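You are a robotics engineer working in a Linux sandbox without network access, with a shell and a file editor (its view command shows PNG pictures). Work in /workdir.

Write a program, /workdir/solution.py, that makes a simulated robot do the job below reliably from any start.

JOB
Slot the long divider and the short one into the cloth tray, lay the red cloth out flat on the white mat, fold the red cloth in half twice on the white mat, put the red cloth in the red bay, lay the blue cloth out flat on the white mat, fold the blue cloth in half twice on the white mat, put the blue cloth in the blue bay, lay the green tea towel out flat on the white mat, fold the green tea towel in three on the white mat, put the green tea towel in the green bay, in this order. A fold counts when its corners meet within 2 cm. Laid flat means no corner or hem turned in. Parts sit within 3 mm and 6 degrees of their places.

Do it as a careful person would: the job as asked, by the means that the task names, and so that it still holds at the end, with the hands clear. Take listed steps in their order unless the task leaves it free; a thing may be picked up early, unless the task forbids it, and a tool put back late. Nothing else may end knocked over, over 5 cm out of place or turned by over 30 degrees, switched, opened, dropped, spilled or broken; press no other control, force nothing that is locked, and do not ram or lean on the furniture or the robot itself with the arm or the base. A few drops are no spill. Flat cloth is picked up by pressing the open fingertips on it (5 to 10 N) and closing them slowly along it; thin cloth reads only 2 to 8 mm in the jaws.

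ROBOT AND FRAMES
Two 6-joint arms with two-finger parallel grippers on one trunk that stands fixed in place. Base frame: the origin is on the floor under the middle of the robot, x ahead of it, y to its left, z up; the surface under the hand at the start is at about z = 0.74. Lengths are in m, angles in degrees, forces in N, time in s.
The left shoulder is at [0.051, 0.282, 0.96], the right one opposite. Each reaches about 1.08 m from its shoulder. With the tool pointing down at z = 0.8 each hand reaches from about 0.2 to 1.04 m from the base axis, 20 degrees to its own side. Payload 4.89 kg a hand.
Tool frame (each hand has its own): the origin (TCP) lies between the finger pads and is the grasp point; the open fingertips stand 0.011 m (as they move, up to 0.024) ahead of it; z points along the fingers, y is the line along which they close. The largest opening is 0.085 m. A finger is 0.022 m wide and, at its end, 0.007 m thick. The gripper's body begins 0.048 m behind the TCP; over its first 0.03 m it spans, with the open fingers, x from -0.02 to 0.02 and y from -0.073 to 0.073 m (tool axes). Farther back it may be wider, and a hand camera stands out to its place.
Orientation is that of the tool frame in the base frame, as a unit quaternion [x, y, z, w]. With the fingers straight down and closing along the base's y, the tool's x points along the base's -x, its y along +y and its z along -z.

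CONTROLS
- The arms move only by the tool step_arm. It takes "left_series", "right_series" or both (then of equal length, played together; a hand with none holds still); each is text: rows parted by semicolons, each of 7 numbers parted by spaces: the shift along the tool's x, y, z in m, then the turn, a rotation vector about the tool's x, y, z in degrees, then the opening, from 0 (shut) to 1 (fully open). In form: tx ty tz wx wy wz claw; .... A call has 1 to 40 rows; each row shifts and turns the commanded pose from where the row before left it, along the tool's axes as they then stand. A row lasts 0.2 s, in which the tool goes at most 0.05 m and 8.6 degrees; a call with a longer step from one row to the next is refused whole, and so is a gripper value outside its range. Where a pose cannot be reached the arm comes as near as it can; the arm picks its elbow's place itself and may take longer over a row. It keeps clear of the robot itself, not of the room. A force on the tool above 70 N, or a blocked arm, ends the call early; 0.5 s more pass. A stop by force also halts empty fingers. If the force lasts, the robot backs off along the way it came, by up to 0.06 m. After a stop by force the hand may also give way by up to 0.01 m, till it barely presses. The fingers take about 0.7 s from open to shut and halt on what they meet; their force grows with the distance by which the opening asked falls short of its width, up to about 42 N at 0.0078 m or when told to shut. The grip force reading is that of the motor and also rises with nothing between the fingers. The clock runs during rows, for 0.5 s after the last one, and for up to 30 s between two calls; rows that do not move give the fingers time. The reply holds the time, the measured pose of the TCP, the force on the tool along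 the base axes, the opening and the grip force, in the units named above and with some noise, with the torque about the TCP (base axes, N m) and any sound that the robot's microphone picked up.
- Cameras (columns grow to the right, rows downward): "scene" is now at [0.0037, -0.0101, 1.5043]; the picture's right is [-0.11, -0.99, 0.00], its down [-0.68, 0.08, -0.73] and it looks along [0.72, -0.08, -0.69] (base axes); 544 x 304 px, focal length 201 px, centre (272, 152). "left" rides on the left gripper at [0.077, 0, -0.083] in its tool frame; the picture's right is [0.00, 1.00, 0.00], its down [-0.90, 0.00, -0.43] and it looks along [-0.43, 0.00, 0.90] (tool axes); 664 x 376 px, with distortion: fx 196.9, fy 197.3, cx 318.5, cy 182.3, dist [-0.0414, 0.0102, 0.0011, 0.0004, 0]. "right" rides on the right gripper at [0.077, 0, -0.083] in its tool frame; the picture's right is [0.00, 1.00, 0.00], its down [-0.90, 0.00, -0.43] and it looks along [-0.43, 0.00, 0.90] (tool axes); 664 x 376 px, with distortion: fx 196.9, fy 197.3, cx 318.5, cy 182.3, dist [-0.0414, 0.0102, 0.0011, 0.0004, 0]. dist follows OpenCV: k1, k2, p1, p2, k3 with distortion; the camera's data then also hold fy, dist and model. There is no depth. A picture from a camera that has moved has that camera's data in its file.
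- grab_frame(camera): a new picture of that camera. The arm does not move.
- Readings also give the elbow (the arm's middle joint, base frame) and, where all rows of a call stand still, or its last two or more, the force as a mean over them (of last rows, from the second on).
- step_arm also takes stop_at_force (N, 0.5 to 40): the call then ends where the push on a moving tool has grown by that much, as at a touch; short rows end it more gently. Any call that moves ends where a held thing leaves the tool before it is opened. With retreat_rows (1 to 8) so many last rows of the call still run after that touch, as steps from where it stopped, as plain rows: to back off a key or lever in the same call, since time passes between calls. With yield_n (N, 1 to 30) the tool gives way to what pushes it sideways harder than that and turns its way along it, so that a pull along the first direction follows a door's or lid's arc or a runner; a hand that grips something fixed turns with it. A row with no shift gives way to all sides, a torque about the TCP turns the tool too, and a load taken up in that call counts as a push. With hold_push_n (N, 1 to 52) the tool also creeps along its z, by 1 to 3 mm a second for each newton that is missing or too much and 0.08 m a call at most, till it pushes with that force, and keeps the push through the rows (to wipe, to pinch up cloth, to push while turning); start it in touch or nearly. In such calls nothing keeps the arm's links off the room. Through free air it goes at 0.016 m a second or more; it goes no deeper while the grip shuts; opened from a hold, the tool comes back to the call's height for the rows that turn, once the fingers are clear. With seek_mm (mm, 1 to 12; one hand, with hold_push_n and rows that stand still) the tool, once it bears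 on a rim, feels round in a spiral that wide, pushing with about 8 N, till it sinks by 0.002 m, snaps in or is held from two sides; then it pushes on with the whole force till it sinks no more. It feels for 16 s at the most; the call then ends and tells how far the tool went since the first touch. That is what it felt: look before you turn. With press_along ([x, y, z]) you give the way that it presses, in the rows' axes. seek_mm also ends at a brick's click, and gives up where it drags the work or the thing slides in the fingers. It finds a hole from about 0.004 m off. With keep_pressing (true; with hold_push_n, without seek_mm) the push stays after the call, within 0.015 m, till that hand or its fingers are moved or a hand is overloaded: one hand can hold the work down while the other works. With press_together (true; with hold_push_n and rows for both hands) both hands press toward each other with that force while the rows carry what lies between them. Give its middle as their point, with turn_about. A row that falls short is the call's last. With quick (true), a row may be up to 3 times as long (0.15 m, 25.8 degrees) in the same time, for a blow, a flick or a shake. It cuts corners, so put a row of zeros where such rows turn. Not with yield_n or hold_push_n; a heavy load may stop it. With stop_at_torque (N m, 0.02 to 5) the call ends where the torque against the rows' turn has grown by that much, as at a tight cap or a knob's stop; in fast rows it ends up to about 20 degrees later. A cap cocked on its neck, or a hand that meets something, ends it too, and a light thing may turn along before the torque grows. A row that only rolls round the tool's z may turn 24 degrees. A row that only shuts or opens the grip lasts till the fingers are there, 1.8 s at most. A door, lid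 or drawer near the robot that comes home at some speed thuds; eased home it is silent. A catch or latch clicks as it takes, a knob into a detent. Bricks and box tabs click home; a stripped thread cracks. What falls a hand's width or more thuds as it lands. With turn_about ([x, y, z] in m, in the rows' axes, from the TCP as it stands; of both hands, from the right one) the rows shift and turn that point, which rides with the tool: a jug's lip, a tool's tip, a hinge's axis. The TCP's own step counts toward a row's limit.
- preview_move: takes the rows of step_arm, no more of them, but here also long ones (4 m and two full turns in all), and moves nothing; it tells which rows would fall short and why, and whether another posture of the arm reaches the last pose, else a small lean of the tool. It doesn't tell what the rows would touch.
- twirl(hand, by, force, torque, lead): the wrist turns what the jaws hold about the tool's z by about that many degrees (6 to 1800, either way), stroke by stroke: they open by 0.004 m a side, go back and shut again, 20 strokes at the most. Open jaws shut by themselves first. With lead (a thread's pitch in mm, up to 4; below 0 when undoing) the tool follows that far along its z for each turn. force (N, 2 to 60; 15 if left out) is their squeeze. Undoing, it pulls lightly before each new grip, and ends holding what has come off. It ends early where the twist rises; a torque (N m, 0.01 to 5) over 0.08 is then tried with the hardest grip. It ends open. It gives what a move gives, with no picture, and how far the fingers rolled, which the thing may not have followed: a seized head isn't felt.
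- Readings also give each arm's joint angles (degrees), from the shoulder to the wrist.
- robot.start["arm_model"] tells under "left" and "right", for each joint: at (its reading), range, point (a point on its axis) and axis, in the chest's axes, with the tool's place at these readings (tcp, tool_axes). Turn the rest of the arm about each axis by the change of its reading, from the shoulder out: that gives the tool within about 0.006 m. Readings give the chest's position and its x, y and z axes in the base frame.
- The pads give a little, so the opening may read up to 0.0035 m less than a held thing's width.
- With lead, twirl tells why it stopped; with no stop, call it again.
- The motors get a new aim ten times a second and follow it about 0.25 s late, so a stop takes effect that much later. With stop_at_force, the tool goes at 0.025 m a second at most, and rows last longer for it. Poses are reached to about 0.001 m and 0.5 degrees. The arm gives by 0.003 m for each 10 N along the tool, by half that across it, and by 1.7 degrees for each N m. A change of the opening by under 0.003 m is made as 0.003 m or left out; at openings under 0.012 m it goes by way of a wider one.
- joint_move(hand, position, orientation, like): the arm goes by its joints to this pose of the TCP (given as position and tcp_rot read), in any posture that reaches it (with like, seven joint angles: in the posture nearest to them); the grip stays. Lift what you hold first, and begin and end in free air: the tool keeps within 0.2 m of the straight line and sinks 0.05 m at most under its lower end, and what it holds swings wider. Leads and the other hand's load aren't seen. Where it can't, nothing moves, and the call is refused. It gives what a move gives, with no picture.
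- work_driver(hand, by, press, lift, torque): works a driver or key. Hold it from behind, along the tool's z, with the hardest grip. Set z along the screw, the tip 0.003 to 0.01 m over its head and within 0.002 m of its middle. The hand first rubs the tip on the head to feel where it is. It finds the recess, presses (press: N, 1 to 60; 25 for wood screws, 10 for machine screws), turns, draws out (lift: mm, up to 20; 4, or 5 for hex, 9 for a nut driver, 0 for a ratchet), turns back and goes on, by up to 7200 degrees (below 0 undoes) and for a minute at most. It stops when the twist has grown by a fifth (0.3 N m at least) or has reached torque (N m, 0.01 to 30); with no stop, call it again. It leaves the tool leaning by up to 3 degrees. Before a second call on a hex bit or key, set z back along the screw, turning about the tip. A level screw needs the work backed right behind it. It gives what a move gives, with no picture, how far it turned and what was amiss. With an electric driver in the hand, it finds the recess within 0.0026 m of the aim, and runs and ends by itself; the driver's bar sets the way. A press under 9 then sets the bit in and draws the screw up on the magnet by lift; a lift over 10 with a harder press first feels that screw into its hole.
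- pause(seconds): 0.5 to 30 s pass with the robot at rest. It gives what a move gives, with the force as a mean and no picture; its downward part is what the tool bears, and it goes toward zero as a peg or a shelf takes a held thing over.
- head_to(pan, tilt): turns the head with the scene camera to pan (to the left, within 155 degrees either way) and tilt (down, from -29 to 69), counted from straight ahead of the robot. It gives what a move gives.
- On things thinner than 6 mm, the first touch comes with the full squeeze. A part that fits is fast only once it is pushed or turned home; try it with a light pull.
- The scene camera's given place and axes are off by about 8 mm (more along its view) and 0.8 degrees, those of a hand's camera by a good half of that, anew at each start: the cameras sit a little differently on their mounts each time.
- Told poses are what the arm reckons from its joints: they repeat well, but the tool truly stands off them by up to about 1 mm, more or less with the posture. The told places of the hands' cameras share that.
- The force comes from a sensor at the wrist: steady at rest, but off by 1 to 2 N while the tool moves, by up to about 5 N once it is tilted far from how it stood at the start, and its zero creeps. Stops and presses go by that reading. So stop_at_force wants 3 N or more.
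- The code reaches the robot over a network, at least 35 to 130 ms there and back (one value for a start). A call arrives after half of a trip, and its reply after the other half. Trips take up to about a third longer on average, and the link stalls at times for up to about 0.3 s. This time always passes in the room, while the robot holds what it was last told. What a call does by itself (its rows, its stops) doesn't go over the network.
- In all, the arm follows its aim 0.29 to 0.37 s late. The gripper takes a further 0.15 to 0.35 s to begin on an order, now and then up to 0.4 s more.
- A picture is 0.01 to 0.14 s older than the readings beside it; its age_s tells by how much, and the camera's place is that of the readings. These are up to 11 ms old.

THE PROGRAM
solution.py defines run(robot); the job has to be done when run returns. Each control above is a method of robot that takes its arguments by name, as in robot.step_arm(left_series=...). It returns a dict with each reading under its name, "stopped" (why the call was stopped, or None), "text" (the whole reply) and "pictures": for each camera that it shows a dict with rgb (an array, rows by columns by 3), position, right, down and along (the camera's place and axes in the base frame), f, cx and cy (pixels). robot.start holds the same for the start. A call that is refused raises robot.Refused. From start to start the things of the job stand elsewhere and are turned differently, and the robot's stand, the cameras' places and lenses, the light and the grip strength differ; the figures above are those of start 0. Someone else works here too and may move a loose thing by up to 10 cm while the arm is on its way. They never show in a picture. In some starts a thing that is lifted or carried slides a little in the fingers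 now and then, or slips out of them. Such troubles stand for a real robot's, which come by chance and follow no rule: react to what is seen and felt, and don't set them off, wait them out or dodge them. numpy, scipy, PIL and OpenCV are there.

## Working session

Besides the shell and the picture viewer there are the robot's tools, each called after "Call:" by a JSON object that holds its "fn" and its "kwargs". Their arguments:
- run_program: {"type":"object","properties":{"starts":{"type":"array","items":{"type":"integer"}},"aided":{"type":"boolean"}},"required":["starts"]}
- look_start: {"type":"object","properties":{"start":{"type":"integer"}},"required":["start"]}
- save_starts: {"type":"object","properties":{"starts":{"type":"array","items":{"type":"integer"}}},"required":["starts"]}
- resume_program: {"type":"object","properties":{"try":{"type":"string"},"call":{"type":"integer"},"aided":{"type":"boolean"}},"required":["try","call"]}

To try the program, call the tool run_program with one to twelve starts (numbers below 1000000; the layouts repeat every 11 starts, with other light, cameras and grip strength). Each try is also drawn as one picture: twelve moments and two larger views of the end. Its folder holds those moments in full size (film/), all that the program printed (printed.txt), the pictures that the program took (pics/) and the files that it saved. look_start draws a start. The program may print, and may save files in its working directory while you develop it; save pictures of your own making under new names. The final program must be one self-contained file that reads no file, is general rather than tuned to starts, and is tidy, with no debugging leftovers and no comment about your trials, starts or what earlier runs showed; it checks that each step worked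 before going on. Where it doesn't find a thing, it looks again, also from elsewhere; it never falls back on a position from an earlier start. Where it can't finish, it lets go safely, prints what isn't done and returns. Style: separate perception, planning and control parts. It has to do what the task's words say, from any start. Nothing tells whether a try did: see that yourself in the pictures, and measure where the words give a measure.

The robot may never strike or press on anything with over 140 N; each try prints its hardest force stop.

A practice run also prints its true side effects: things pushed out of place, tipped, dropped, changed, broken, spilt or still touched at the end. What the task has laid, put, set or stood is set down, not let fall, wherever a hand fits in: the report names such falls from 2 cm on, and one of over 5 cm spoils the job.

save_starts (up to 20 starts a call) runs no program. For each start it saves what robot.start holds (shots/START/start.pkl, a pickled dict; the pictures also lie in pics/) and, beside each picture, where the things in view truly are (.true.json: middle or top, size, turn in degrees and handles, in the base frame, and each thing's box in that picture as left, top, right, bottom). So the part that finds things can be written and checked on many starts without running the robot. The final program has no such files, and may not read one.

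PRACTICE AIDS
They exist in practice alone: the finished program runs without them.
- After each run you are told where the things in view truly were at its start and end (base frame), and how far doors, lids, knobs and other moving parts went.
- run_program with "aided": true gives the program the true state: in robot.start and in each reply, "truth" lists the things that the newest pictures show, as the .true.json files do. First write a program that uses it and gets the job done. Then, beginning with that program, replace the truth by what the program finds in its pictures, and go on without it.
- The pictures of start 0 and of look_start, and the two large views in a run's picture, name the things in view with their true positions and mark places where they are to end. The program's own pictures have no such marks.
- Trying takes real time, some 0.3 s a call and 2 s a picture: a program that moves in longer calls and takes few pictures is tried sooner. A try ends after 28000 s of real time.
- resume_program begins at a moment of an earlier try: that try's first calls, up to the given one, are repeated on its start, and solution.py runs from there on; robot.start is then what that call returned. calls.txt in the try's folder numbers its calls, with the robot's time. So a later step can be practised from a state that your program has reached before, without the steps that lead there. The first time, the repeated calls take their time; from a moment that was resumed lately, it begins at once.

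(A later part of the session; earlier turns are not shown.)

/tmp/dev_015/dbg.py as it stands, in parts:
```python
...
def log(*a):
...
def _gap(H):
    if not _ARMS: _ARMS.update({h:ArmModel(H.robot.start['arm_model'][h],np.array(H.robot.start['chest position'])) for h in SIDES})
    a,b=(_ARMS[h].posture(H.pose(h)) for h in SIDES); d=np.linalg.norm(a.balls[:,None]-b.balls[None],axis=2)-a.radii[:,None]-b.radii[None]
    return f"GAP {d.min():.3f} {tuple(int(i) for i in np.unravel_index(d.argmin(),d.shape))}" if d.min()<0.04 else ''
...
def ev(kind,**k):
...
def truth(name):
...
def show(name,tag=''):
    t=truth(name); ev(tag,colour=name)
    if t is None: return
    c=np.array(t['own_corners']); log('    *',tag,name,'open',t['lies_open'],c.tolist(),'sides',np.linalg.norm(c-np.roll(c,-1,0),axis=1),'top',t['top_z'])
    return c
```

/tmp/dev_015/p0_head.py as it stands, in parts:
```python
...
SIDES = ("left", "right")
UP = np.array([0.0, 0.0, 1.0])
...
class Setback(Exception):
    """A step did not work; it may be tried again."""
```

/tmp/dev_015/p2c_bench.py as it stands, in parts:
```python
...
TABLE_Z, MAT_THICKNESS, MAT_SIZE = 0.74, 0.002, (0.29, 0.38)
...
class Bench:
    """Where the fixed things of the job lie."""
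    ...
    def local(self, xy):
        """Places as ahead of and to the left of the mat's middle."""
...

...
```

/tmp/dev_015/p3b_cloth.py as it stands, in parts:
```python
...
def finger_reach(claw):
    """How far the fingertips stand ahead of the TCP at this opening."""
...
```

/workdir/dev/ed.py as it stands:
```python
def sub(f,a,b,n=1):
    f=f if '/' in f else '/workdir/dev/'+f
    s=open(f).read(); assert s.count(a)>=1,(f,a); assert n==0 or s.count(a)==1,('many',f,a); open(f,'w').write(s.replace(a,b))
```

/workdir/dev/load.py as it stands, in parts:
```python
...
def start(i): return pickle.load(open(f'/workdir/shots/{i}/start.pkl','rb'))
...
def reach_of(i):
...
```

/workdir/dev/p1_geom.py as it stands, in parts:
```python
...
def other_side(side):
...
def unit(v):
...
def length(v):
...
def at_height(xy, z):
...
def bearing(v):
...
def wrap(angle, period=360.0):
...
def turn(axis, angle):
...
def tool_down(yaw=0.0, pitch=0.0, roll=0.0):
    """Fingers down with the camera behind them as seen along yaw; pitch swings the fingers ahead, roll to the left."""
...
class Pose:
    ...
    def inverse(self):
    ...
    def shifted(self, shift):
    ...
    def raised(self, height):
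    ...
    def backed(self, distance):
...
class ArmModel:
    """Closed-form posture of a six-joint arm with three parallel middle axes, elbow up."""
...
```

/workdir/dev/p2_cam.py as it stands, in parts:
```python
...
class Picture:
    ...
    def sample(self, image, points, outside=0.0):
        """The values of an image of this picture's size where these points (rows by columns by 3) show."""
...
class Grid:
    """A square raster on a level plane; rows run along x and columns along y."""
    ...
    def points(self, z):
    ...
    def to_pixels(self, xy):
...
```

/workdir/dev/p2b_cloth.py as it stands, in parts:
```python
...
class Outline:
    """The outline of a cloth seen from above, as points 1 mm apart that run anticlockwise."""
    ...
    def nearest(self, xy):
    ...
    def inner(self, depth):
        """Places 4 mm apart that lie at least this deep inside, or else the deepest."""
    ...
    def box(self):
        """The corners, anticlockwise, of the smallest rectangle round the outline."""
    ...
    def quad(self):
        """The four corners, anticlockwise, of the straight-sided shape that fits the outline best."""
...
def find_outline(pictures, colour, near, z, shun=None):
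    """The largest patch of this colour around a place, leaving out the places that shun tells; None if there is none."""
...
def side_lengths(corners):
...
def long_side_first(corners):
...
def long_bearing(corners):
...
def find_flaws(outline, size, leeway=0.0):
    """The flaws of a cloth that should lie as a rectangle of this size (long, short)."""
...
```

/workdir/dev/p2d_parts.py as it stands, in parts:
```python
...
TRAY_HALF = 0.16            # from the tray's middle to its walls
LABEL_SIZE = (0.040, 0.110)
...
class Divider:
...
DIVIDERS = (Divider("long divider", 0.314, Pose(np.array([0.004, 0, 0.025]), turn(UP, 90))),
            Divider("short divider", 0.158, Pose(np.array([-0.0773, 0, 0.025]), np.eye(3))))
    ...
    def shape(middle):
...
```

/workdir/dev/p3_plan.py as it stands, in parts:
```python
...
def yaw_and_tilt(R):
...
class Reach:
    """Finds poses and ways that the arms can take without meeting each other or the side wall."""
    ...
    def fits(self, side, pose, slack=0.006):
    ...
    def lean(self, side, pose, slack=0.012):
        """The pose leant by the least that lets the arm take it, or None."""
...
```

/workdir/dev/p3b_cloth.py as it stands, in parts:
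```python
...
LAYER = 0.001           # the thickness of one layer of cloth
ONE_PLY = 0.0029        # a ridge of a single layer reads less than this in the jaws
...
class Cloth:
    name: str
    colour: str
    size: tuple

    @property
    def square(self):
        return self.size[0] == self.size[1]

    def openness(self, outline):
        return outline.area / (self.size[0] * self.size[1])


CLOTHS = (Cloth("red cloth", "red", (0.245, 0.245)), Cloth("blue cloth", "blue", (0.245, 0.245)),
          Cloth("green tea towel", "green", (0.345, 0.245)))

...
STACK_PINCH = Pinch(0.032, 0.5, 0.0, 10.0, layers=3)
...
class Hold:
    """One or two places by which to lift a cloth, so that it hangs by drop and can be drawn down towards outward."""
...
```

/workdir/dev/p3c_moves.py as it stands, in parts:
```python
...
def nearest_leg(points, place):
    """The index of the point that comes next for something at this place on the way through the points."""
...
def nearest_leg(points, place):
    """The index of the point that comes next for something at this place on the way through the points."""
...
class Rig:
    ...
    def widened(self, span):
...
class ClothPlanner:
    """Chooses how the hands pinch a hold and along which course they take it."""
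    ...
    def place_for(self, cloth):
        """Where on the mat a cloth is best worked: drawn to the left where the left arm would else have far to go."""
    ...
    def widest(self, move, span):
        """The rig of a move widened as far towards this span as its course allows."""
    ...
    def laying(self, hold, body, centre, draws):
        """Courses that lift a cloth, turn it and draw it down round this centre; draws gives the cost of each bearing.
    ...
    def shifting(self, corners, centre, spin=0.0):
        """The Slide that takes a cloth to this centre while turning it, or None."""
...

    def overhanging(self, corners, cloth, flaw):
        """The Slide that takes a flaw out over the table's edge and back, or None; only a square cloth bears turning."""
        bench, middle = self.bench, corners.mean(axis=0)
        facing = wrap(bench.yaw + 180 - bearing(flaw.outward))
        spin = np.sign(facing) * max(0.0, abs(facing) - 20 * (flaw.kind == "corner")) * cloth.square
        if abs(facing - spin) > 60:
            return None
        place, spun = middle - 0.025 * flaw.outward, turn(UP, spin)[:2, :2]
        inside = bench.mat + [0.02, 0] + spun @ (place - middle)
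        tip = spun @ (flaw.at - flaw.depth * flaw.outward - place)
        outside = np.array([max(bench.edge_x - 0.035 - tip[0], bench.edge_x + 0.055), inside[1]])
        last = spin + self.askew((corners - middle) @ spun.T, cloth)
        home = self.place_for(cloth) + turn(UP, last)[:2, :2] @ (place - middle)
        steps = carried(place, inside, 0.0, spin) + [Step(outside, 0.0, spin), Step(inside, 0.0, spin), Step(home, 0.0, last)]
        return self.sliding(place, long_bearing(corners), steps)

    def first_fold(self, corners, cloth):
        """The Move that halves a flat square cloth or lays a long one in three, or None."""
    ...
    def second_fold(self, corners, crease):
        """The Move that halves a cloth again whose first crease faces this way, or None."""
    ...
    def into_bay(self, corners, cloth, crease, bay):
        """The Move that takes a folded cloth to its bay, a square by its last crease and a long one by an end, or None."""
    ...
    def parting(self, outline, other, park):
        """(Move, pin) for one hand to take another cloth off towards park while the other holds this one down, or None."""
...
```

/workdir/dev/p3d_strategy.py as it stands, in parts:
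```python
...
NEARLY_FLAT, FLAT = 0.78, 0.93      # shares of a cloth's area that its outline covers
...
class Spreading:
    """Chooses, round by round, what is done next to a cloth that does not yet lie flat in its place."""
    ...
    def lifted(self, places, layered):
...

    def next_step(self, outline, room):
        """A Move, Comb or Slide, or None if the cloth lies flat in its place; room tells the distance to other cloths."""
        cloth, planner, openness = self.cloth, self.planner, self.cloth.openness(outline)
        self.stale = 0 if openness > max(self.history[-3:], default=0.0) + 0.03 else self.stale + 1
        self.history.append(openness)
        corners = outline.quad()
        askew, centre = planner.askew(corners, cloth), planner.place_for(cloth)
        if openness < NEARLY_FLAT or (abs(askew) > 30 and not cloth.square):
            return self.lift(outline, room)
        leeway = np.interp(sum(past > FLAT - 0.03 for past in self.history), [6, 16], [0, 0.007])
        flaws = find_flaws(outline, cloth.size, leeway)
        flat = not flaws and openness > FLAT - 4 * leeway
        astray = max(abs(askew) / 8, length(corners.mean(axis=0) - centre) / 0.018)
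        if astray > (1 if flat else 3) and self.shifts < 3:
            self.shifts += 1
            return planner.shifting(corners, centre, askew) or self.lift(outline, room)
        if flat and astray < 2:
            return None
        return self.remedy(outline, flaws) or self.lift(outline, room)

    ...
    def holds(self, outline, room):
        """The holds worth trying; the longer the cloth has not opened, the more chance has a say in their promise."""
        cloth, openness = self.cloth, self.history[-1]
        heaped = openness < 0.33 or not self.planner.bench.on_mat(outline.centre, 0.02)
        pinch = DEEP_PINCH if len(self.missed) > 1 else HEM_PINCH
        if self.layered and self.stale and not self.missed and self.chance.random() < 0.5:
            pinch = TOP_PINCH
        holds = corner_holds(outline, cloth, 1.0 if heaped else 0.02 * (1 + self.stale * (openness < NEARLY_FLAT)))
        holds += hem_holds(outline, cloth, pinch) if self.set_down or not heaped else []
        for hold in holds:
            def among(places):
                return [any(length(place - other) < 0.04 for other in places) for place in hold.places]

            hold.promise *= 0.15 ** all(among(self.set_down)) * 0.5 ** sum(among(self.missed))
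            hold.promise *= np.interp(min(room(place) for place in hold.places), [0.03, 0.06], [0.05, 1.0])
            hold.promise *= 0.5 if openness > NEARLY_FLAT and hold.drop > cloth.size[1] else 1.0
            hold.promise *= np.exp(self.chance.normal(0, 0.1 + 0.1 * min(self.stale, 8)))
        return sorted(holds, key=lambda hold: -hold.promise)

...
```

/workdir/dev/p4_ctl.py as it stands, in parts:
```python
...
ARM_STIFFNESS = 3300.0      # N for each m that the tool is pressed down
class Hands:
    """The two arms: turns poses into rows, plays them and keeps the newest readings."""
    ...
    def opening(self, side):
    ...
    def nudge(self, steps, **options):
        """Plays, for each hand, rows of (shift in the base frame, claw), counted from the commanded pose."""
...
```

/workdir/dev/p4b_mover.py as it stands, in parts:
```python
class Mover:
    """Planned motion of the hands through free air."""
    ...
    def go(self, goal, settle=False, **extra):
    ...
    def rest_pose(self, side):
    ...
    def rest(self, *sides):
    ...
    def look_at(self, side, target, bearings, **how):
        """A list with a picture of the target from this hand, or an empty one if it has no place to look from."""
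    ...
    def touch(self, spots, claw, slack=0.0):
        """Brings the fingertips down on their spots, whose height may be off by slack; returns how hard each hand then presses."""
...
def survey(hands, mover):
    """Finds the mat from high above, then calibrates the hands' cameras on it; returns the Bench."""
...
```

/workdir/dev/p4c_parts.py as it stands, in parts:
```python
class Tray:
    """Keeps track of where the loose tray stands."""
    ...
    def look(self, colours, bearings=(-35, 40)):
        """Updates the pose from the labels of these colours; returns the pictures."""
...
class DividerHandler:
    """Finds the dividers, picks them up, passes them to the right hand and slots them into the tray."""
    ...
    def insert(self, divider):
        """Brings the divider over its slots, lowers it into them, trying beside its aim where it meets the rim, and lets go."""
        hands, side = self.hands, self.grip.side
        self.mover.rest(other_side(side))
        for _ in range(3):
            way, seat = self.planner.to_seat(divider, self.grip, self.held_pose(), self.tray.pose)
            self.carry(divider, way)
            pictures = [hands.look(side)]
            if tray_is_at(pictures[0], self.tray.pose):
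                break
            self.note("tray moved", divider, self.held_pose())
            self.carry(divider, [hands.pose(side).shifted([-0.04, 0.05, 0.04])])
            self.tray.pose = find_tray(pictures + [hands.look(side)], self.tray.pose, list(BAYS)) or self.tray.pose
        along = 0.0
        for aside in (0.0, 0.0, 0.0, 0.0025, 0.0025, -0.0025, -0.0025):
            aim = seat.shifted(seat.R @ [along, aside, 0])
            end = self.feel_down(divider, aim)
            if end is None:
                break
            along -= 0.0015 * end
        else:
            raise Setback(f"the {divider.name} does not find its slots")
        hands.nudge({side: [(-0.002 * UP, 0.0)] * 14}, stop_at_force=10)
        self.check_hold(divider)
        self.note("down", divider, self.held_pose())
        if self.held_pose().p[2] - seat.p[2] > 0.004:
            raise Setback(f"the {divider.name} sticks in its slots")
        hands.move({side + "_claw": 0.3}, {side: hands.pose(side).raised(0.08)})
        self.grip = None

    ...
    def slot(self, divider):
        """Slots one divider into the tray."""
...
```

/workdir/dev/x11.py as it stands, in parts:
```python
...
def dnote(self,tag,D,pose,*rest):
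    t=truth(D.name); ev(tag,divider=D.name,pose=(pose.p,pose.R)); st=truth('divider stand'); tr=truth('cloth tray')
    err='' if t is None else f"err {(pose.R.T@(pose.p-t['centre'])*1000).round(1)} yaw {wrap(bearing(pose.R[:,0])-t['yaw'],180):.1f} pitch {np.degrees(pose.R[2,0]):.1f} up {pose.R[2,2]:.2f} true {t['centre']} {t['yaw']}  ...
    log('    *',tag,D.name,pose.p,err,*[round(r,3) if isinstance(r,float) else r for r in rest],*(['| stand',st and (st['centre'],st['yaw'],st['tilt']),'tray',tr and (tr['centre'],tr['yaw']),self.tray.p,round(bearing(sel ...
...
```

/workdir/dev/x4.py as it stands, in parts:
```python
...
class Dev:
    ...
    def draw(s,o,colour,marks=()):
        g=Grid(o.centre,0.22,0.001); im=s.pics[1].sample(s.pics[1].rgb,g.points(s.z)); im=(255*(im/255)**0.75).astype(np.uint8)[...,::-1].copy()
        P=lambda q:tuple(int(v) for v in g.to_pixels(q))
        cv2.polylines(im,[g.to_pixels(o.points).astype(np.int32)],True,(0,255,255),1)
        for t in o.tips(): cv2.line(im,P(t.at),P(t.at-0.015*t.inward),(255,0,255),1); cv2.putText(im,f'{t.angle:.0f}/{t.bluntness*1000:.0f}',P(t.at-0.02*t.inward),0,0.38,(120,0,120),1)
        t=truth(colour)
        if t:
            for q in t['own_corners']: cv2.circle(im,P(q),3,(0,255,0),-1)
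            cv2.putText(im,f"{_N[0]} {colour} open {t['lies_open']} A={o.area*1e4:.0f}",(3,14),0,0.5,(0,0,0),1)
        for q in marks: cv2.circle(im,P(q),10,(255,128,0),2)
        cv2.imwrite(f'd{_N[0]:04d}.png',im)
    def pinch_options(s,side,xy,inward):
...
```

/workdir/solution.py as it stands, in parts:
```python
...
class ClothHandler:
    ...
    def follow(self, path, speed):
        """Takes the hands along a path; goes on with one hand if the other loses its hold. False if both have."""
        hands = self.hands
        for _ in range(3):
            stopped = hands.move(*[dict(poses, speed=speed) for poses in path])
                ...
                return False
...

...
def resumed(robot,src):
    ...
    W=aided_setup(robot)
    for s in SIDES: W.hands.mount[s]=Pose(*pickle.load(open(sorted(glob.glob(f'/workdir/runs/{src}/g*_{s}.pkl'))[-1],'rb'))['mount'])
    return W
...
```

```bash
cd /workdir/dev; cat > p5_cloth.py <<'E'


PIN_PRESS, COMB_PIN_PRESS, SLIDE_PRESS = 14.0, 8.0, 6.0


class ClothHands:
    """What the hands do with cloth: pinch it, take it along a course, comb it and slide it."""

    def __init__(self, hands, mover):
        self.hands, self.mover = hands, mover

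    def holding(self, sides, least=0.0006):
        return all(self.hands.opening(side) > least for side in sides)

    def close_along(self, spots, push, pinch, outward):
        """The rows with which hands that touch the cloth press on it and close along it.

        The press is eased before the last squeeze, which could otherwise drive the cloth into the mat.
        """
        rows, claws = {}, np.linspace(pinch.claw, 0.1, max(3, int(pinch.claw / 0.08)))
        for side, pose in spots.items():
            sway = 0.0013 * unit(pose.R[:, 0] * [1, 1, 0])
            rises = np.diff(finger_reach(claws)) * abs(pose.R[2, 2])
            closing = [(at_height(-outward * pinch.slide / len(rises), rise), claw) for rise, claw in zip(rises, claws[1:])]
            closing += [(0 * UP, 0.1)] * 2
            rows[side] = [((push[side] - pinch.press) / ARM_STIFFNESS * UP, pinch.claw), (0 * UP, pinch.claw)]
            rows[side] += [(shift + sway * (-1) ** k, claw) for k, (shift, claw) in enumerate(closing)]
            rows[side] += [((pinch.press - 0.5) / ARM_STIFFNESS * UP - sway * (len(closing) % 2), 0.0), (0 * UP, 0.0)]
        return rows

    def pinch(self, move, pin=None):
        """Pinches up the hold of a move, while another hand may press down at pin; True if each hand then holds cloth."""
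        spots, pinch = move.rig.spots, move.hold.pinch
        push = self.mover.touch({**spots, **(pin or {})}, pinch.claw)
        for side in pin or ():
            self.hands.nudge({side: [((push[side] - PIN_PRESS) / ARM_STIFFNESS * UP, pinch.claw)]})
        self.hands.nudge(self.close_along(spots, push, pinch, move.hold.outward))
        return self.holding(spots)

    def let_go(self, sides, claw=0.6):
        away = {side: self.hands.pose(side).backed(0.06) for side in sides}
        self.hands.move({side + "_claw": claw for side in sides}, dict(rows=1), away)

    def follow(self, path, speed):
        """Takes the hands along a path; goes on with one hand if the other loses its hold. False if both have."""
        hands, first = self.hands, next(iter(path[0]))
        for _ in range(3):
            stopped = hands.move(*[dict(poses, speed=speed) for poses in path])
            if not any(self.holding([side]) for side in path[0]):
                return False
            if not stopped:
                break
            path = path[nearest_leg([poses[first].p for poses in path], hands.pose(first).p):]
        return True

    def stretch(self, move, widest):
        """Draws the hands apart till the hem between them is taut; returns the Rig as it then is."""
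        hands = self.hands
        taut = hands.move(dict(widest.poses(move.course.rise[-1]), speed=0.02), stop_at_force=3)
        return move.rig.widened(length((hands.pose("left").p - hands.pose("right").p)[:2]) - 0.004 * bool(taut))

    def lift_and_lay(self, move, widest):
        """Lifts a cloth, stretches it and lays it down; returns where it was let go and whether a hand held
        several layers, or None if it did not come up."""
        hands, rig, course = self.hands, move.rig, move.course
        if not (self.pinch(move) and self.follow(rig.path(course.rise), 0.18)):
            return self.let_go(rig.spots)
        layered = max(hands.opening(side) for side in rig.spots) > ONE_PLY
        if widest.span > rig.span + 0.004 and self.holding(rig.spots):
            rig = self.stretch(move, widest)
        self.follow(rig.path(course.fall) or move.rig.path(course.fall), 0.15)
        places = [hands.pose(side).p[:2] for side in rig.spots]
        self.release(move)
        return places, layered

    def release(self, move):
        self.let_go(move.rig.spots)

    def drape(self, move):
        """Lifts a cloth by a crease and lays it down folded; the fingers slip off the crease barely open."""
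        hands, sides = self.hands, move.rig.spots
        if not (self.pinch(move) and self.holding(sides, ONE_PLY * (move.hold.pinch.layers > 1))):
            return self.let_go(sides, 0.45)
        self.follow(move.rig.path(move.course.rise + move.course.fall), 0.12)
        hands.move(dict(rows=1), {side + "_claw": 0.15 for side in sides},
                   dict({side: hands.pose(side).backed(0.035).raised(0.004) for side in sides}, speed=0.1),
                   {side: hands.pose(side).backed(0.04).raised(0.07) for side in sides})

    def carry(self, move, pin=None):
        """Takes a cloth along a course and lets go of it; False if the fingers did not get all its layers."""
        sides = move.rig.spots
        held = self.pinch(move, pin) and self.holding(sides, ONE_PLY * (move.hold.pinch.layers > 1))
        if held:
            self.follow(move.rig.path(move.course.rise + move.course.fall), 0.12)
        self.let_go([*sides, *(pin or ())], 0.4)
        return held

    def comb(self, comb):
        hands, push = self.hands, self.mover.touch(comb.spots, 0.0)
        count, rows = int(length(comb.stroke) / 0.008), {}
        for side in comb.spots:
            press, stroke = (comb.press, comb.stroke) if side == comb.sweeper else (COMB_PIN_PRESS, 0 * UP)
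            rows[side] = [(shift, 0.0) for shift in [(push[side] - press) / ARM_STIFFNESS * UP, 0 * UP] + [stroke / count] * count]
        hands.nudge(rows)
        hands.move({side: hands.pose(side).backed(0.06) for side in comb.spots})

    def slide(self, slide):
        hands, side = self.hands, slide.side
        self.mover.touch({side: slide.poses[0]}, 1.0)
        z = hands.pose(side).p[2]
        hands.move(*[{side: Pose(at_height(pose.p, z), pose.R), "speed": 0.1} for pose in slide.poses[1:]], dict(rows=1),
                   hold_push_n=SLIDE_PRESS)
        hands.move({side: hands.pose(side).raised(0.06)})

    def fish(self, side, above, goal):
        """Feels down from a pose for cloth at an unknown height, pinches it up and lowers it at goal."""
        hands = self.hands
        self.mover.rest(other_side(side))
        self.mover.go({side: above}, **{side + "_claw": STACK_PINCH.claw})
        hands.move({side: above.raised(TABLE_Z - above.p[2])}, stop_at_force=4)
        hands.nudge(self.close_along({side: above}, {side: 4.0}, STACK_PINCH, np.zeros(2)))
        if self.holding([side]):
            way = [above.raised(0.2), goal.raised(above.p[2] + 0.2 - goal.p[2]), goal]
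            self.follow([{side: self.mover.reach.lean(side, pose) or pose} for pose in way], 0.12)
        self.let_go([side], STACK_PINCH.claw)


ROUNDS = 70     # how often a cloth is looked at and handled to spread it before it is given up


class ClothHandler:
    """Spreads, folds and stows the cloths, looking after each step at what came of it."""

    def __init__(self, hands, mover, bench, tray):
        self.hands, self.mover, self.bench, self.tray = hands, mover, bench, tray
        self.reach, self.work = mover.reach, ClothHands(hands, mover)
        self.planner = ClothPlanner(self.reach, bench)
        self.chance = np.random.default_rng(0)
        self.waiting = list(CLOTHS)     # the cloths that are not yet in their bays
        self.expected = None            # where the cloth in work should lie
        self.pictures = []
        self.rounds = 0

    def view(self, at):
        """Takes a picture with each hand from over this place."""
        goal = {}
        for side, aside in zip(SIDES, (0.135, -0.135)):
            for pull in (0.0, 0.06, 0.12, 0.2):
                place = at + [0, aside] + pull * unit(self.reach.arms[side].base[:2] - at)
                goal[side] = self.reach.lean(side, Pose(at_height(place, self.bench.mat_z + 0.29), tool_down(0)))
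                if goal[side] and length(yaw_and_tilt(goal[side].R)[1]) < 25:
                    break
        self.mover.go({s: pose or self.mover.rest_pose(s) for s, pose in goal.items()}, settle=True, left_claw=1, right_claw=1)
        self.pictures = [self.hands.look(side) for side in SIDES]

    def outline_of(self, cloth, near, layers=1):
        """The outline of a cloth outside the tray in the newest pictures, or None."""
        to_tray = self.tray.pose.inverse()
        return find_outline(self.pictures, cloth.colour, near, self.bench.mat_z + 0.002 + LAYER * layers,
                            lambda points: abs(to_tray @ points)[..., :2].max(axis=-1) < TRAY_HALF + 0.003)

    def find(self, cloth, layers=1):
        """The outline of a cloth, looked for where it is expected, then round the mat, and at last in the tray."""
        places = [self.bench.mat + shift for shift in ([0, 0.32], [0, 0], [0, 0.5], [0.18, 0.15])]
        for at in places if self.expected is None else [self.expected] + places:
            for _ in range(3):
                self.view(at)
                outline = self.outline_of(cloth, at, layers)
                if outline is None or (outline.whole and length(outline.centre - at) < 0.13):
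                    break
                at = np.maximum(outline.centre, [self.bench.edge_x + 0.08, -np.inf])
            if outline:
                self.expected = np.maximum(outline.centre, [self.bench.edge_x + 0.08, -np.inf])
                return outline
        self.fetch_from_tray(cloth)
        raise Setback(f"the {cloth.name} was not found")

    def in_the_way(self, cloth, outline, other):
        """Whether another cloth lies where this one is worked, or touches it and so may be caught in it."""
        inside = abs(self.bench.local(other.points) - self.bench.local(self.planner.place_for(cloth))) < np.flip(cloth.size) / 2
        touching = min(length(point - outline.nearest(point)) for point in other.points[::4]) < 0.008
        return touching or inside.all(axis=1).any()

    def make_room(self, cloth, outline, others):
        """Takes another cloth that is in the way off to the left; returns whether there was one."""
        for name, other in others.items():
            park = self.bench.mat + [-0.04, 0.33 if name == self.waiting[1].name and len(others) > 1 else 0.44]
            plan = self.in_the_way(cloth, outline, other) and self.planner.parting(outline, other, park)
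            if plan:
                self.work.carry(*plan)
                return True
        return False

    def spread(self, cloth):
        """Lays a cloth out flat on the mat; returns its outline."""
        spreading, partings = Spreading(self.planner, cloth, self.chance), 0
        while self.rounds < ROUNDS:
            self.rounds += 1
            outline = self.find(cloth)
            others = {c.name: seen for c in self.waiting if c is not cloth and (seen := self.outline_of(c, outline.centre))}
            if spreading.set_down and partings < 3 and self.make_room(cloth, outline, others):
                partings += 1
                continue
            step = spreading.next_step(outline, list(others.values()))
            if step is None:
                return outline
            if isinstance(step, Comb):
                self.work.comb(step)
                continue
            if isinstance(step, Slide):
                self.work.slide(step)
            elif laid := self.work.lift_and_lay(step, self.planner.widest(step, cloth.size[0] - 0.02)):
                spreading.lifted(*laid)
                partings = 0
            else:
                spreading.missed += step.hold.places
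                continue
            self.expected = self.planner.place_for(cloth)
        raise Setback(f"the {cloth.name} does not come to lie flat")

    def shift(self, outline, shift):
        corners = outline.quad()
        slide = self.planner.shifting(corners, corners.mean(axis=0) + shift)
        if slide:
            self.work.slide(slide)

    def fold(self, cloth, outline, number, crease):
        """Makes a cloth's first or second fold; returns its outline and the way that the new crease faces."""
        before, after = cloth.sizes[number:number + 2]
        for _ in range(4):
            corners = outline.quad()
            move = self.planner.second_fold(corners, crease) if number else self.planner.first_fold(corners, cloth)
            if move:
                self.work.drape(move)
            else:
                self.shift(outline, 0.03 * unit([0.5, 0.0] - outline.centre))
            outline = self.find(cloth, 2 + number)
            if move and lies_as(outline, after):
                return outline, move.hold.outward * np.sign(move.course.fall[-1].middle - move.course.fall[0].middle) @ np.eye(2)
            if not lies_as(outline, before) or (number == 0 and find_flaws(outline, before, 0.005)):
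                break
        raise Setback(f"a fold of the {cloth.name} went amiss")

    def look_into_bay(self, cloth):
        """The outline of what lies of a cloth in and round its bay, seen from straight above, or None."""
        bay = self.tray.bay(cloth.colour)
        self.pictures = self.mover.look_at("right", bay.p, [0, 20, -20, 45, -45], distance=0.3, steepness=88)
        return self.pictures and find_outline(self.pictures, cloth.colour, bay.p, bay.p[2] + 0.006)

    def fetch_from_tray(self, cloth):
        """Takes a cloth that lies in or on the tray back to the mat."""
        self.mover.rest("left")
        outline = self.look_into_bay(cloth)
        if outline and outline.area > 1.6 * np.prod(LABEL_SIZE):
            above = self.planner.over_tray(outline, self.tray.pose)
            self.expected = self.bench.mat
            self.work.fish("right", above, Pose(at_height(self.bench.mat, self.bench.mat_z + 0.06), above.R))

    def stow(self, cloth, outline, crease):
        """Puts a folded cloth into its bay."""
        for _ in range(4):
            room = self.bench.mat_size / 2 - abs(self.bench.local(outline.box())).max(axis=0)
            if room.min() < -0.01:
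                self.shift(outline, (0.02 - room.min()) * unit(self.bench.mat - outline.centre))
            else:
                self.mover.rest("left")
                self.tray.look([c.colour for c in self.waiting])
                move = self.planner.into_bay(outline.quad(), cloth, crease, self.tray.bay(cloth.colour))
                if move is None:
                    raise Setback(f"the {cloth.colour} bay is out of reach")
                if self.work.carry(move):
                    stowed = self.look_into_bay(cloth)
                    if stowed and lies_in_bay(stowed, cloth, self.tray.bay(cloth.colour)):
                        return
                    self.fetch_from_tray(cloth)
                    break
            outline = self.find(cloth, 4)
            if not lies_as(outline, cloth.sizes[-1]):
                break
        raise Setback(f"the {cloth.name} did not come to lie folded in its bay")

    def put_away(self, cloth):
        """Spreads, folds and stows one cloth, beginning anew where a step goes amiss."""
        self.expected, self.rounds, troubles = None, 0, []
        while self.rounds < ROUNDS and len(troubles) < 20:
            try:
                outline, crease = self.spread(cloth), None
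                for number in range(len(cloth.sizes) - 1):
                    outline, crease = self.fold(cloth, outline, number, crease)
                self.stow(cloth, outline, crease)
                return self.waiting.remove(cloth)
            except Setback as setback:
                troubles.append(setback)
                self.regroup(setback)
        raise troubles[-1]

    def regroup(self, setback):
        low = [side for side in SIDES if self.hands.pose(side).p[2] < TABLE_Z + 0.12 or self.hands.claw[side] < 0.1]
        if low:
            self.work.let_go(low)
E
cat > p6_job.py <<'E'


# ======================================================================================
# The job
# ======================================================================================

def run(robot):
    hands = Hands(robot)
    chest = np.array(robot.start["chest position"])
    mover = Mover(hands, Reach({side: ArmModel(robot.start["arm_model"][side], chest) for side in SIDES}))
    to_do = [f"slot in the {divider.name}" for divider in DIVIDERS]
    to_do += [f"lay out, fold and stow the {cloth.name}" for cloth in CLOTHS]
    try:
        bench = survey(hands, mover)
        tray = Tray(mover, bench)
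        dividers, cloths = DividerHandler(hands, mover, bench, tray), ClothHandler(hands, mover, bench, tray)
        for divider in DIVIDERS:
            dividers.slot(divider)
            to_do.pop(0)
        for cloth in CLOTHS:
            cloths.put_away(cloth)
            to_do.pop(0)
    except Setback as setback:
        print(f"Stopped because {setback}. Not done: {'; '.join(to_do)}.")
    try:
        mover.rest(*SIDES)
    except Setback as setback:
        print(f"The hands stay where they are because {setback}.")
E
python3 - <<'E'
exec(open('/workdir/dev/ed.py').read())
sub('p5_cloth.py',"return outline, move.hold.outward * np.sign(move.course.fall[-1].middle - move.course.fall[0].middle) @ np.eye(2)","return outline, unit(move.course.fall[-1].middle - move.course.rise[-1].middle)")
sub('p3b_cloth.py','''    name: str
    colour: str
    size: tuple

    @property
    def square''','''    """A cloth with its sizes (long, short): flat, and after each fold."""
    name: str
    colour: str
    sizes: tuple

    @property
    def size(self):
        return self.sizes[0]

    @property
    def square''')
sub('p3b_cloth.py','''CLOTHS = (Cloth("red cloth", "red", (0.245, 0.245)), Cloth("blue cloth", "blue", (0.245, 0.245)),
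          Cloth("green tea towel", "green", (0.345, 0.245)))''','''HALVED_TWICE = ((0.245, 0.245), (0.245, 0.1225), (0.1225, 0.1225))
CLOTHS = (Cloth("red cloth", "red", HALVED_TWICE), Cloth("blue cloth", "blue", HALVED_TWICE),
          Cloth("green tea towel", "green", ((0.345, 0.245), (0.245, 0.115))))''')
f='p3d_strategy.py'
sub(f,'room tells the distance to other cloths','others are the other cloths\' outlines')
sub(f,'''            hold.promise *= np.interp(min(room(place) for place in hold.places), [0.03, 0.06], [0.05, 1.0])
''','''            room = min((length(place - other.nearest(place)) for place in hold.places for other in others), default=1.0)
            hold.promise *= np.interp(room, [0.03, 0.06], [0.05, 1.0])
''')
sub(f,'outline, room)','outline, others)',0)
s=open('p2b_cloth.py').read()
s+='''

def lies_as(outline, size, over=0.012):
    """Whether a cloth covers a rectangle of this size (long, short) and nothing sticks out by more than over."""
    excess = side_lengths(long_side_first(outline.box()))[:2] - size
    return excess.max() < over and excess.min() > -0.02 and outline.area > 0.86 * size[0] * size[1]
'''
open('p2b_cloth.py','w').write(s)
s=open('p3c_moves.py').read()
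s+='''
    def over_tray(self, outline, tray):
        """A pose of the right hand over that part of a cloth on the tray which lies farthest from walls and dividers."""
        places = outline.inner(0.02)
        x, y, _ = (tray.inverse() @ np.c_[places, np.zeros(len(places))]).T
        free = np.minimum.reduce([abs(x), abs(np.maximum(abs(x), abs(y)) - TRAY_HALF), np.where(x < 0, abs(y), 1.0)])
        place = at_height(places[np.argmax(free)], tray.p[2] + 0.1)
        poses = [Pose(place, tool_down(yaw)) for yaw in (0, 45, -45, 90, -90)]
        return next((pose for pose in poses if self.reach.fits("right", pose.raised(-0.08))), poses[0])
'''
open('p3c_moves.py','w').write(s)
s=open('p3b_cloth.py').read()
s+='''

def lies_in_bay(outline, cloth, bay):
    """Whether a cloth lies folded between the walls of its bay."""
    x, y, _ = abs(bay.inverse() @ np.c_[outline.points, np.zeros(len(outline.points))]).max(axis=0)
    return x < TRAY_HALF / 2 + 0.004 and y < TRAY_HALF / (1 + cloth.square) + 0.004 and lies_as(outline, cloth.sizes[-1], 0.018)
'''
open('p3b_cloth.py','w').write(s)
E
cat > devlib.py <<'E'

import os
CL={c.colour:c for c in CLOTHS}
CUR=[CLOTHS[0]]; VAR={}; CAP=[1e9]
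RNG=np.random.default_rng(int.from_bytes(os.urandom(4),'little'))
def pick(*a): return a[int(RNG.integers(len(a)))]
class TimeUp(Exception): pass
def around(cls,name,before=None,after=None):
    f=getattr(cls,name)
    def g(self,*a,**k):
        if before: before(self,*a,**k)
        r=f(self,*a,**k)
        if after: after(self,r,*a,**k)
        return r
    setattr(cls,name,g)
def resumed(robot,src,waiting=None):
    import glob
    H=Hands(robot); _H[0]=H; st=robot.start
    reach=Reach({h:ArmModel(st['arm_model'][h],np.array(st['chest position'])) for h in SIDES})
    for s in SIDES: H.mount[s]=Pose(*pickle.load(open(sorted(glob.glob(f'/workdir/runs/{src}/g*_{s}.pkl'))[-1],'rb'))['mount'])
    my=[-.08,-.13,-.18,-.08,-.03,-.08,-.28,-.08,-.03,-.38,-.08][int(src.split('start')[1])%11]
    reach.wall_y=my-0.56; bench=Bench(np.array([0.74,my]),0.0,np.array([0.29,0.38]),0.742,0.572); M=Mover(H,reach)
    W=ClothHandler(H,M,bench,Tray(M,bench))
    if waiting: W.waiting=[CL[c] for c in waiting]
    return W
_SEEN=[None,None]
def picture(W,o,text,marks=(),lines=(),half=0.22):
    g=Grid(o.centre,half,0.001); pic=W.pictures[-1]; im=pic.sample(pic.rgb,g.points(0.745)); im=(255*(np.clip(im,0,255)/255)**0.75).astype(np.uint8)[...,::-1].copy()
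    P=lambda q:tuple(int(v) for v in g.to_pixels(q)); t=truth(CUR[0].name)
    cv2.polylines(im,[g.to_pixels(o.points).astype(np.int32)],True,(0,255,255),1)
    if t:
        for q in t['own_corners']: cv2.circle(im,P(q),3,(0,255,0),-1)
    for q in marks: cv2.circle(im,P(q),9,(255,200,0),2)
    for a,b in lines: cv2.arrowedLine(im,P(a),P(b),(255,255,255),2,tipLength=0.15)
    text=f"{_N[0]} {t['lies_open'] if t else ''}/{CUR[0].openness(o):.2f} {text}"
    cv2.putText(im,text,(3,im.shape[0]-8),0,0.75,(0,0,0),4); cv2.putText(im,text,(3,im.shape[0]-8),0,0.75,(255,255,255),2)
    cv2.imwrite(f'd{_N[0]:04d}.png',im)
def mm(v): return np.round(np.asarray(v)*1000).astype(int).tolist()
def gaps():
    t=truth(CUR[0].name)
    if not t: return ''
    c=np.array(t['own_corners']); return f"true {mm(side_lengths(c))} z {mm(c[:,2]-0.742)} top {mm(t['top_z']-0.742)}"
def _found(W,o,cloth,layers=1):
    _SEEN[:]=[W,o]; CUR[0]=cloth; t=truth(cloth.name); ev('view',colour=cloth.colour,area=cloth.openness(o),points=o.points[::3])
    log('  VIEW',cloth.colour,t and t['lies_open'],f'{cloth.openness(o):.2f}','at',mm(o.centre-W.bench.mat),'box',mm(side_lengths(long_side_first(o.box()))[:2]),round(wrap(long_bearing(o.box()),180)),gaps(),f'T{time.time()-_T0:.0f}')
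    picture(W,o,'')
    if time.time()-_T0>CAP[0]: raise TimeUp
around(ClothHandler,'find',after=_found)
_tp=[0]
def _planned(S,step,o,others):
    W=_SEEN[0]; fl=find_flaws(o,S.cloth.size) if S.history[-1]>NEARLY_FLAT else []; ft=[(f.kind[0],round(bearing(f.outward)),mm(f.depth)) for f in fl]; dt=f'{time.process_time()-_tp[0]:.1f}s'
    if isinstance(step,Move):
        h=step.hold; sp=step.course.fall[-1].spin; dr=round(bearing(step.course.fall[-1].middle-step.course.fall[-2].middle)); flip=abs(wrap(bearing(h.outward)+sp-dr))>90
        pn={0.015:'',0.03:'top',0.028:'deep',0.026:''}[h.pinch.inset]; VAR.update(rel=pick('plain','unpinch'))
        text=f"{h.kind[0]}{pn} {h.promise:.2f} d{dr}{'F'*flip} s{sp:.0f}"; picture(W,o,text,h.places)
        ev('plan',what='lift',kind=h.kind,places=h.places,pinch=pn,draw=dr,spin=sp,flip=flip,var=dict(VAR),flaws=ft,colour=S.cloth.colour)
        log('  PLAN lift',text,'cost',round(step.cost,2),'span',mm(step.rig.span),'pitch',[round(length(yaw_and_tilt(p.R)[1])) for p in step.rig.spots.values()],VAR,'stale',S.stale,ft,dt)
    elif isinstance(step,Comb):
        a=step.spots[step.sweeper].p; picture(W,o,f'comb {step.press}',[step.spots[other_side(step.sweeper)].p],[(a,a+step.stroke)])
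        ev('plan',what='comb',press=step.press,flaws=ft,dir=round(bearing(step.stroke)),colour=S.cloth.colour); log('  PLAN comb',step.press,round(bearing(step.stroke)),ft,dt)
    elif isinstance(step,Slide):
        what='overhang' if min(p.p[0] for p in step.poses[1:])<step.poses[-1].p[0]-0.03 else 'shift'
        picture(W,o,f'{what} {step.spin:.0f}',[step.poses[0].p]); ev('plan',what=what,flaws=ft,spin=step.spin,colour=S.cloth.colour); log('  PLAN',what,round(step.spin),ft,dt)
    else: picture(W,o,'FLAT'); ev('flat',colour=S.cloth.colour); log('  FLAT',S.cloth.colour,len(S.history),ft)
around(Spreading,'next_step',lambda *a:_tp.__setitem__(0,time.process_time()),_planned)
def _pinched(K,ok,move,pin=None):
    ev('pinch',ok=ok,kind=move.hold.kind); log('    pinch',move.hold.kind,{s[0]:round(K.hands.opening(s)*1000,1) for s in move.rig.spots},'' if ok else 'MISSED')
around(ClothHands,'pinch',after=_pinched)
around(ClothHands,'stretch',after=lambda K,rig,move,widest:log('    stretch',mm([move.rig.span,rig.span,widest.span]),{s[0]:round(K.hands.opening(s)*1000,1) for s in SIDES}))
around(ClothHands,'follow',after=lambda K,r,path,speed:(r and K.holding(path[0])) or log('    LOST',{s[0]:round(K.hands.opening(s)*1000,1) for s in path[0]}))
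def _course(tag):
    def f(K,move,pin=None):
        W,o=_SEEN; last=move.course.fall[-1]
        log('  PLAN',tag if not pin else 'part',move.hold.kind,list(move.rig.spots),'cost',round(move.cost,2),'pitch',[round(length(yaw_and_tilt(p.R)[1])) for p in move.rig.spots.values()],'end',last.middle,round(last.spin),mm(np.array(last.tilt)/1000))
        ev('plan',what=tag if not pin else 'part',colour=CUR[0].colour)
        if tag=='fold' or pin: picture(W,o,tag if not pin else 'part',list(move.hold.places)+[p.p for p in (pin or {}).values()],[(move.hold.middle,last.middle)])
    return f
around(ClothHands,'drape',_course('fold')); around(ClothHands,'carry',_course('stow'))
def _bay(W,o,cloth):
    ev('bay',colour=cloth.colour); b=W.tray.bay(cloth.colour); t=truth('cloth tray')
    if o: picture(W,o,'bay'); log('  BAY',cloth.colour,lies_in_bay(o,cloth,b),'at',mm(o.centre-b.p[:2]),'box',mm(side_lengths(long_side_first(o.box()))[:2]),round(wrap(long_bearing(o.box()),90)),f'area {o.area/np.prod(cloth.sizes[-1]):.2f}',gaps(),'tray err',t and mm(W.tray.pose.p[:2]-t['centre'][:2]))
    else: log('  BAY none')
around(ClothHandler,'look_into_bay',after=_bay)
around(ClothHandler,'regroup',lambda W,s:log('  SETBACK',s))
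around(ClothHandler,'put_away',after=lambda W,r,c:log('  DONE',c.colour,W.rounds,f'T{time.time()-_T0:.0f}'))
around(DividerHandler,'slot',after=lambda P,r,D:log('  DONE',D.name,truth(D.name) and (truth(D.name)['centre'],truth(D.name)['yaw']),f'T{time.time()-_T0:.0f}'))
DividerHandler.note=lambda self,tag,D,pose,*rest:tag in('setback','tray moved') and log('  DIV',tag,D.name,*rest)
_run0=run
def run(robot):
    try: _run0(robot)
    except Exception: log(traceback.format_exc())
    log('real',time.time()-_T0)
E
cat > xv.py <<'E'

# variants under test
_rel0=ClothHands.release
def _release(self,move):
    H=self.hands; S=list(move.rig.spots)
    if VAR.get('rel')!='unpinch' or move.hold.kind!='hem': return _rel0(self,move)
    d=at_height(unit(move.course.fall[-1].middle-move.course.fall[-2].middle),0); P={s:H.pose(s).raised(-0.007) for s in S}
    H.move(P,dict(rows=1),{s+'_claw':0.12 for s in S},dict({s:P[s].shifted(0.02*d).raised(-0.002) for s in S},**{s+'_claw':0.6 for s in S},rows=4),dict(rows=1),{s:P[s].shifted(0.02*d).backed(0.06) for s in S})
ClothHands.release=_release
_co0=Spreading.courses
def _courses(self,hold,outline):
    cs=_co0(self,hold,outline)
    if hold.kind=='hem' and self.chance.random()<0.4:
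        cs+=list(self.planner.laying(Hold(hold.kind,hold.places,-hold.outward,hold.drop,hold.pinch),outline.centre,self.planner.place_for(self.cloth),{0:0.2}))
    return cs
Spreading.courses=_courses
Spreading.comb_press=lambda self,flaw:pick(-3.0,1.5)
E
cat > x15.py <<'E'

def run(robot):
  try:
    CAP[0]=500
    W=resumed(robot,'012_start1'); W.expected=W.bench.mat; C=CL['red']
    o=W.find(C); others={c.name:W.outline_of(c,o.centre) for c in CLOTHS[1:]}; others={k:v for k,v in others.items() if v}
    for k in range(3):
        log({n:W.in_the_way(C,o,x) for n,x in others.items()},truth('green'))
        if not W.make_room(C,o,others): break
        o=W.find(C); others={c.name:W.outline_of(c,o.centre) for c in CLOTHS[1:]}; others={k:v for k,v in others.items() if v}
    W.put_away(C)
  except Exception: log(traceback.format_exc())
  log('real',time.time()-_T0)
E
cd ..; dev/build.sh dev/dbg.py dev/devlib.py dev/xv.py; sed -n 45,62p runs/012_start1/calls.txt | cut -c1-150; grep -n "grab_frame" runs/012_start1/log.txt | sed -n 12,24p | cut -c1-60
```

```text
2651 solution.py
45 80.2 s step_arm
46 81.9 s step_arm
47 85.7 s step_arm
48 90.4 s step_arm
49 94.9 s step_arm
50 97.2 s step_arm
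51 101.0 s step_arm
52 101.0 s grab_frame
53 101.2 s grab_frame
54 106.9 s step_arm
55 108.6 s step_arm
56 112.4 s step_arm
57 116.3 s step_arm
58 122.2 s step_arm
59 124.5 s step_arm
60 127.7 s step_arm
61 127.7 s grab_frame
62 127.8 s grab_frame
27:[25] grab_frame right 1s t=44.3 
29:[27] grab_frame right 1s t=45.9 
31:[29] grab_frame right 1s t=49.1 
33:[31] grab_frame right 1s t=51.2 
35:[33] grab_frame right 1s t=56.2 
38:[36] grab_frame left 1s t=64.3 
40:[38] grab_frame left 1s t=67.2 
42:[40] grab_frame left 1s t=69.7 
44:[42] grab_frame left 1s t=73.3 
45:[43] grab_frame right 1s t=73.3 
59:[52] grab_frame left 1s t=101.0 
60:[53] grab_frame right 1s t=101.0 
73:[61] grab_frame left 1s t=127.7 
```

```bash
cd /workdir; sed -i "s/d\['C'\]=Cloth.*/d['C']=next(c for c in CLOTHS if c.colour==d['colour'])/" dev/load.py; cat >> dev/load.py <<'E'
def planner_for(my):
    r=reach_of(0); r.wall_y=my-0.56; return ClothPlanner(r,Bench(np.array([0.74,my]),0.0,np.array([0.29,0.38]),0.742,0.572))
def rect(c,sx,sy,yaw=0): return np.asarray(c)+(np.array([[1,1],[-1,1],[-1,-1],[1,-1]])*[sx/2,sy/2])@turn(UP,yaw)[:2,:2].T
def outline_of(poly):
    g=Grid(poly.mean(0),0.3,0.001); m=np.zeros((600,600),np.uint8); cv2.fillPoly(m,[np.round(g.to_pixels(poly)).astype(np.int32)],1); return Outline(m>0,g,True)
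E
cat > /tmp/t1.py <<'E'
exec(open('/workdir/dev/load.py').read())
import time
def pit(m): return [round(length(yaw_and_tilt(p.R)[1])) for p in m.rig.spots.values()]
def d(m): return None if m is None else (round(m.cost,2),[s[0] for s in m.rig.spots],pit(m),round(bearing(m.course.fall[-1].middle-m.course.rise[-1].middle)))
for my in (-0.03,-0.08,-0.18,-0.28,-0.38):
    P=planner_for(my); print('my',my); tray=Tray(None,P.bench)
    for C in CLOTHS:
        t=time.time(); c=P.place_for(C)
        if C.square:
            m=P.first_fold(rect(c,.245,.245),C); cr=unit(m.course.fall[-1].middle-m.course.rise[-1].middle)
            m2=P.second_fold(rect(c,.1225,.245,bearing(cr)),cr); cr2=unit(m2.course.fall[-1].middle-m2.course.rise[-1].middle)
            m3=P.into_bay(rect(P.bench.mat,.1225,.1225),C,cr2,tray.bay(C.colour)); print(' ',C.colour,d(m),d(m2),d(m3),m3 and m3.course.fall[-1].spin,f'{time.time()-t:.1f}s')
        else:
            for k in range(4):
                m=P.first_fold(rect(c,.245,.345),C)
                if m: break
                c=c+0.03*unit([0.5,0]-c)
            if not m: print('  none'); continue
            cr=unit(m.course.fall[-1].middle-m.course.rise[-1].middle)
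            m3=P.into_bay(rect(c+cr*0.115,.245,.115),C,cr,tray.bay(C.colour)); print(' ',C.colour,k,c-P.bench.mat,d(m),d(m3),m3 and m3.course.fall[-1].spin,f'{time.time()-t:.1f}s')
E
python3 /tmp/t1.py
```

```text
my -0.03
  red (0.07, ['r', 'l'], [0, 0], 180) (0.0, ['r'], [0], -90) (0.2, ['r'], [0], 0) 90.0 1.0s
  blue (0.07, ['r', 'l'], [0, 0], 180) (0.0, ['r'], [0], -90) (0.53, ['r'], [20], 0) 90.0 0.8s
  green 0 [0. 0.] (0.17, ['r', 'l'], [0, 10], -90) (0.24, ['r'], [0], 90) -90.0 1.3s
my -0.08
  red (0.07, ['r', 'l'], [0, 0], 180) (0.0, ['r'], [0], 90) (0.2, ['r'], [0], 0) -90.0 0.7s
  blue (0.07, ['r', 'l'], [0, 0], 180) (0.0, ['r'], [0], 90) (0.53, ['r'], [20], 0) -90.0 0.9s
  green 0 [0. 0.] (0.31, ['r', 'l'], [0, 10], -90) (0.24, ['r'], [0], 90) -90.0 1.4s
my -0.18
  red (0.07, ['r', 'l'], [0, 0], 180) (0.0, ['r'], [0], 90) (0.2, ['r'], [0], 0) -90.0 0.7s
  blue (0.07, ['r', 'l'], [0, 0], 180) (0.0, ['r'], [0], 90) (0.28, ['r'], [10], 0) -90.0 0.7s
  green 0 [0.   0.01] (0.25, ['l', 'r'], [10, 0], 90) (0.23, ['r'], [0], 90) -90.0 1.2s
my -0.28
  red (0.07, ['r', 'l'], [0, 0], 180) (0.0, ['r'], [0], 90) (0.2, ['r'], [0], 0) -90.0 0.8s
  blue (0.07, ['r', 'l'], [0, 0], 180) (0.0, ['r'], [0], 90) (0.28, ['r'], [10], 0) -90.0 0.8s
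  green 0 [0.   0.01] (0.11, ['l', 'r'], [10, 0], 90) (0.24, ['r'], [0], 90) -90.0 1.3s
my -0.38
  red (0.09, ['r', 'l'], [0, 10], 90) (0.05, ['r'], [0], 180) (np.float64(0.85), ['r'], [0], 0) 180.0 0.7s
  blue (0.09, ['r', 'l'], [0, 10], 90) (0.05, ['r'], [0], 180) (np.float64(0.85), ['r'], [0], 0) 180.0 0.7s
  green 2 [-0.033  0.06 ] (0.75, ['l', 'r'], [30, 0], 90) (0.24, ['r'], [0], 90) -90.0 2.0s
```

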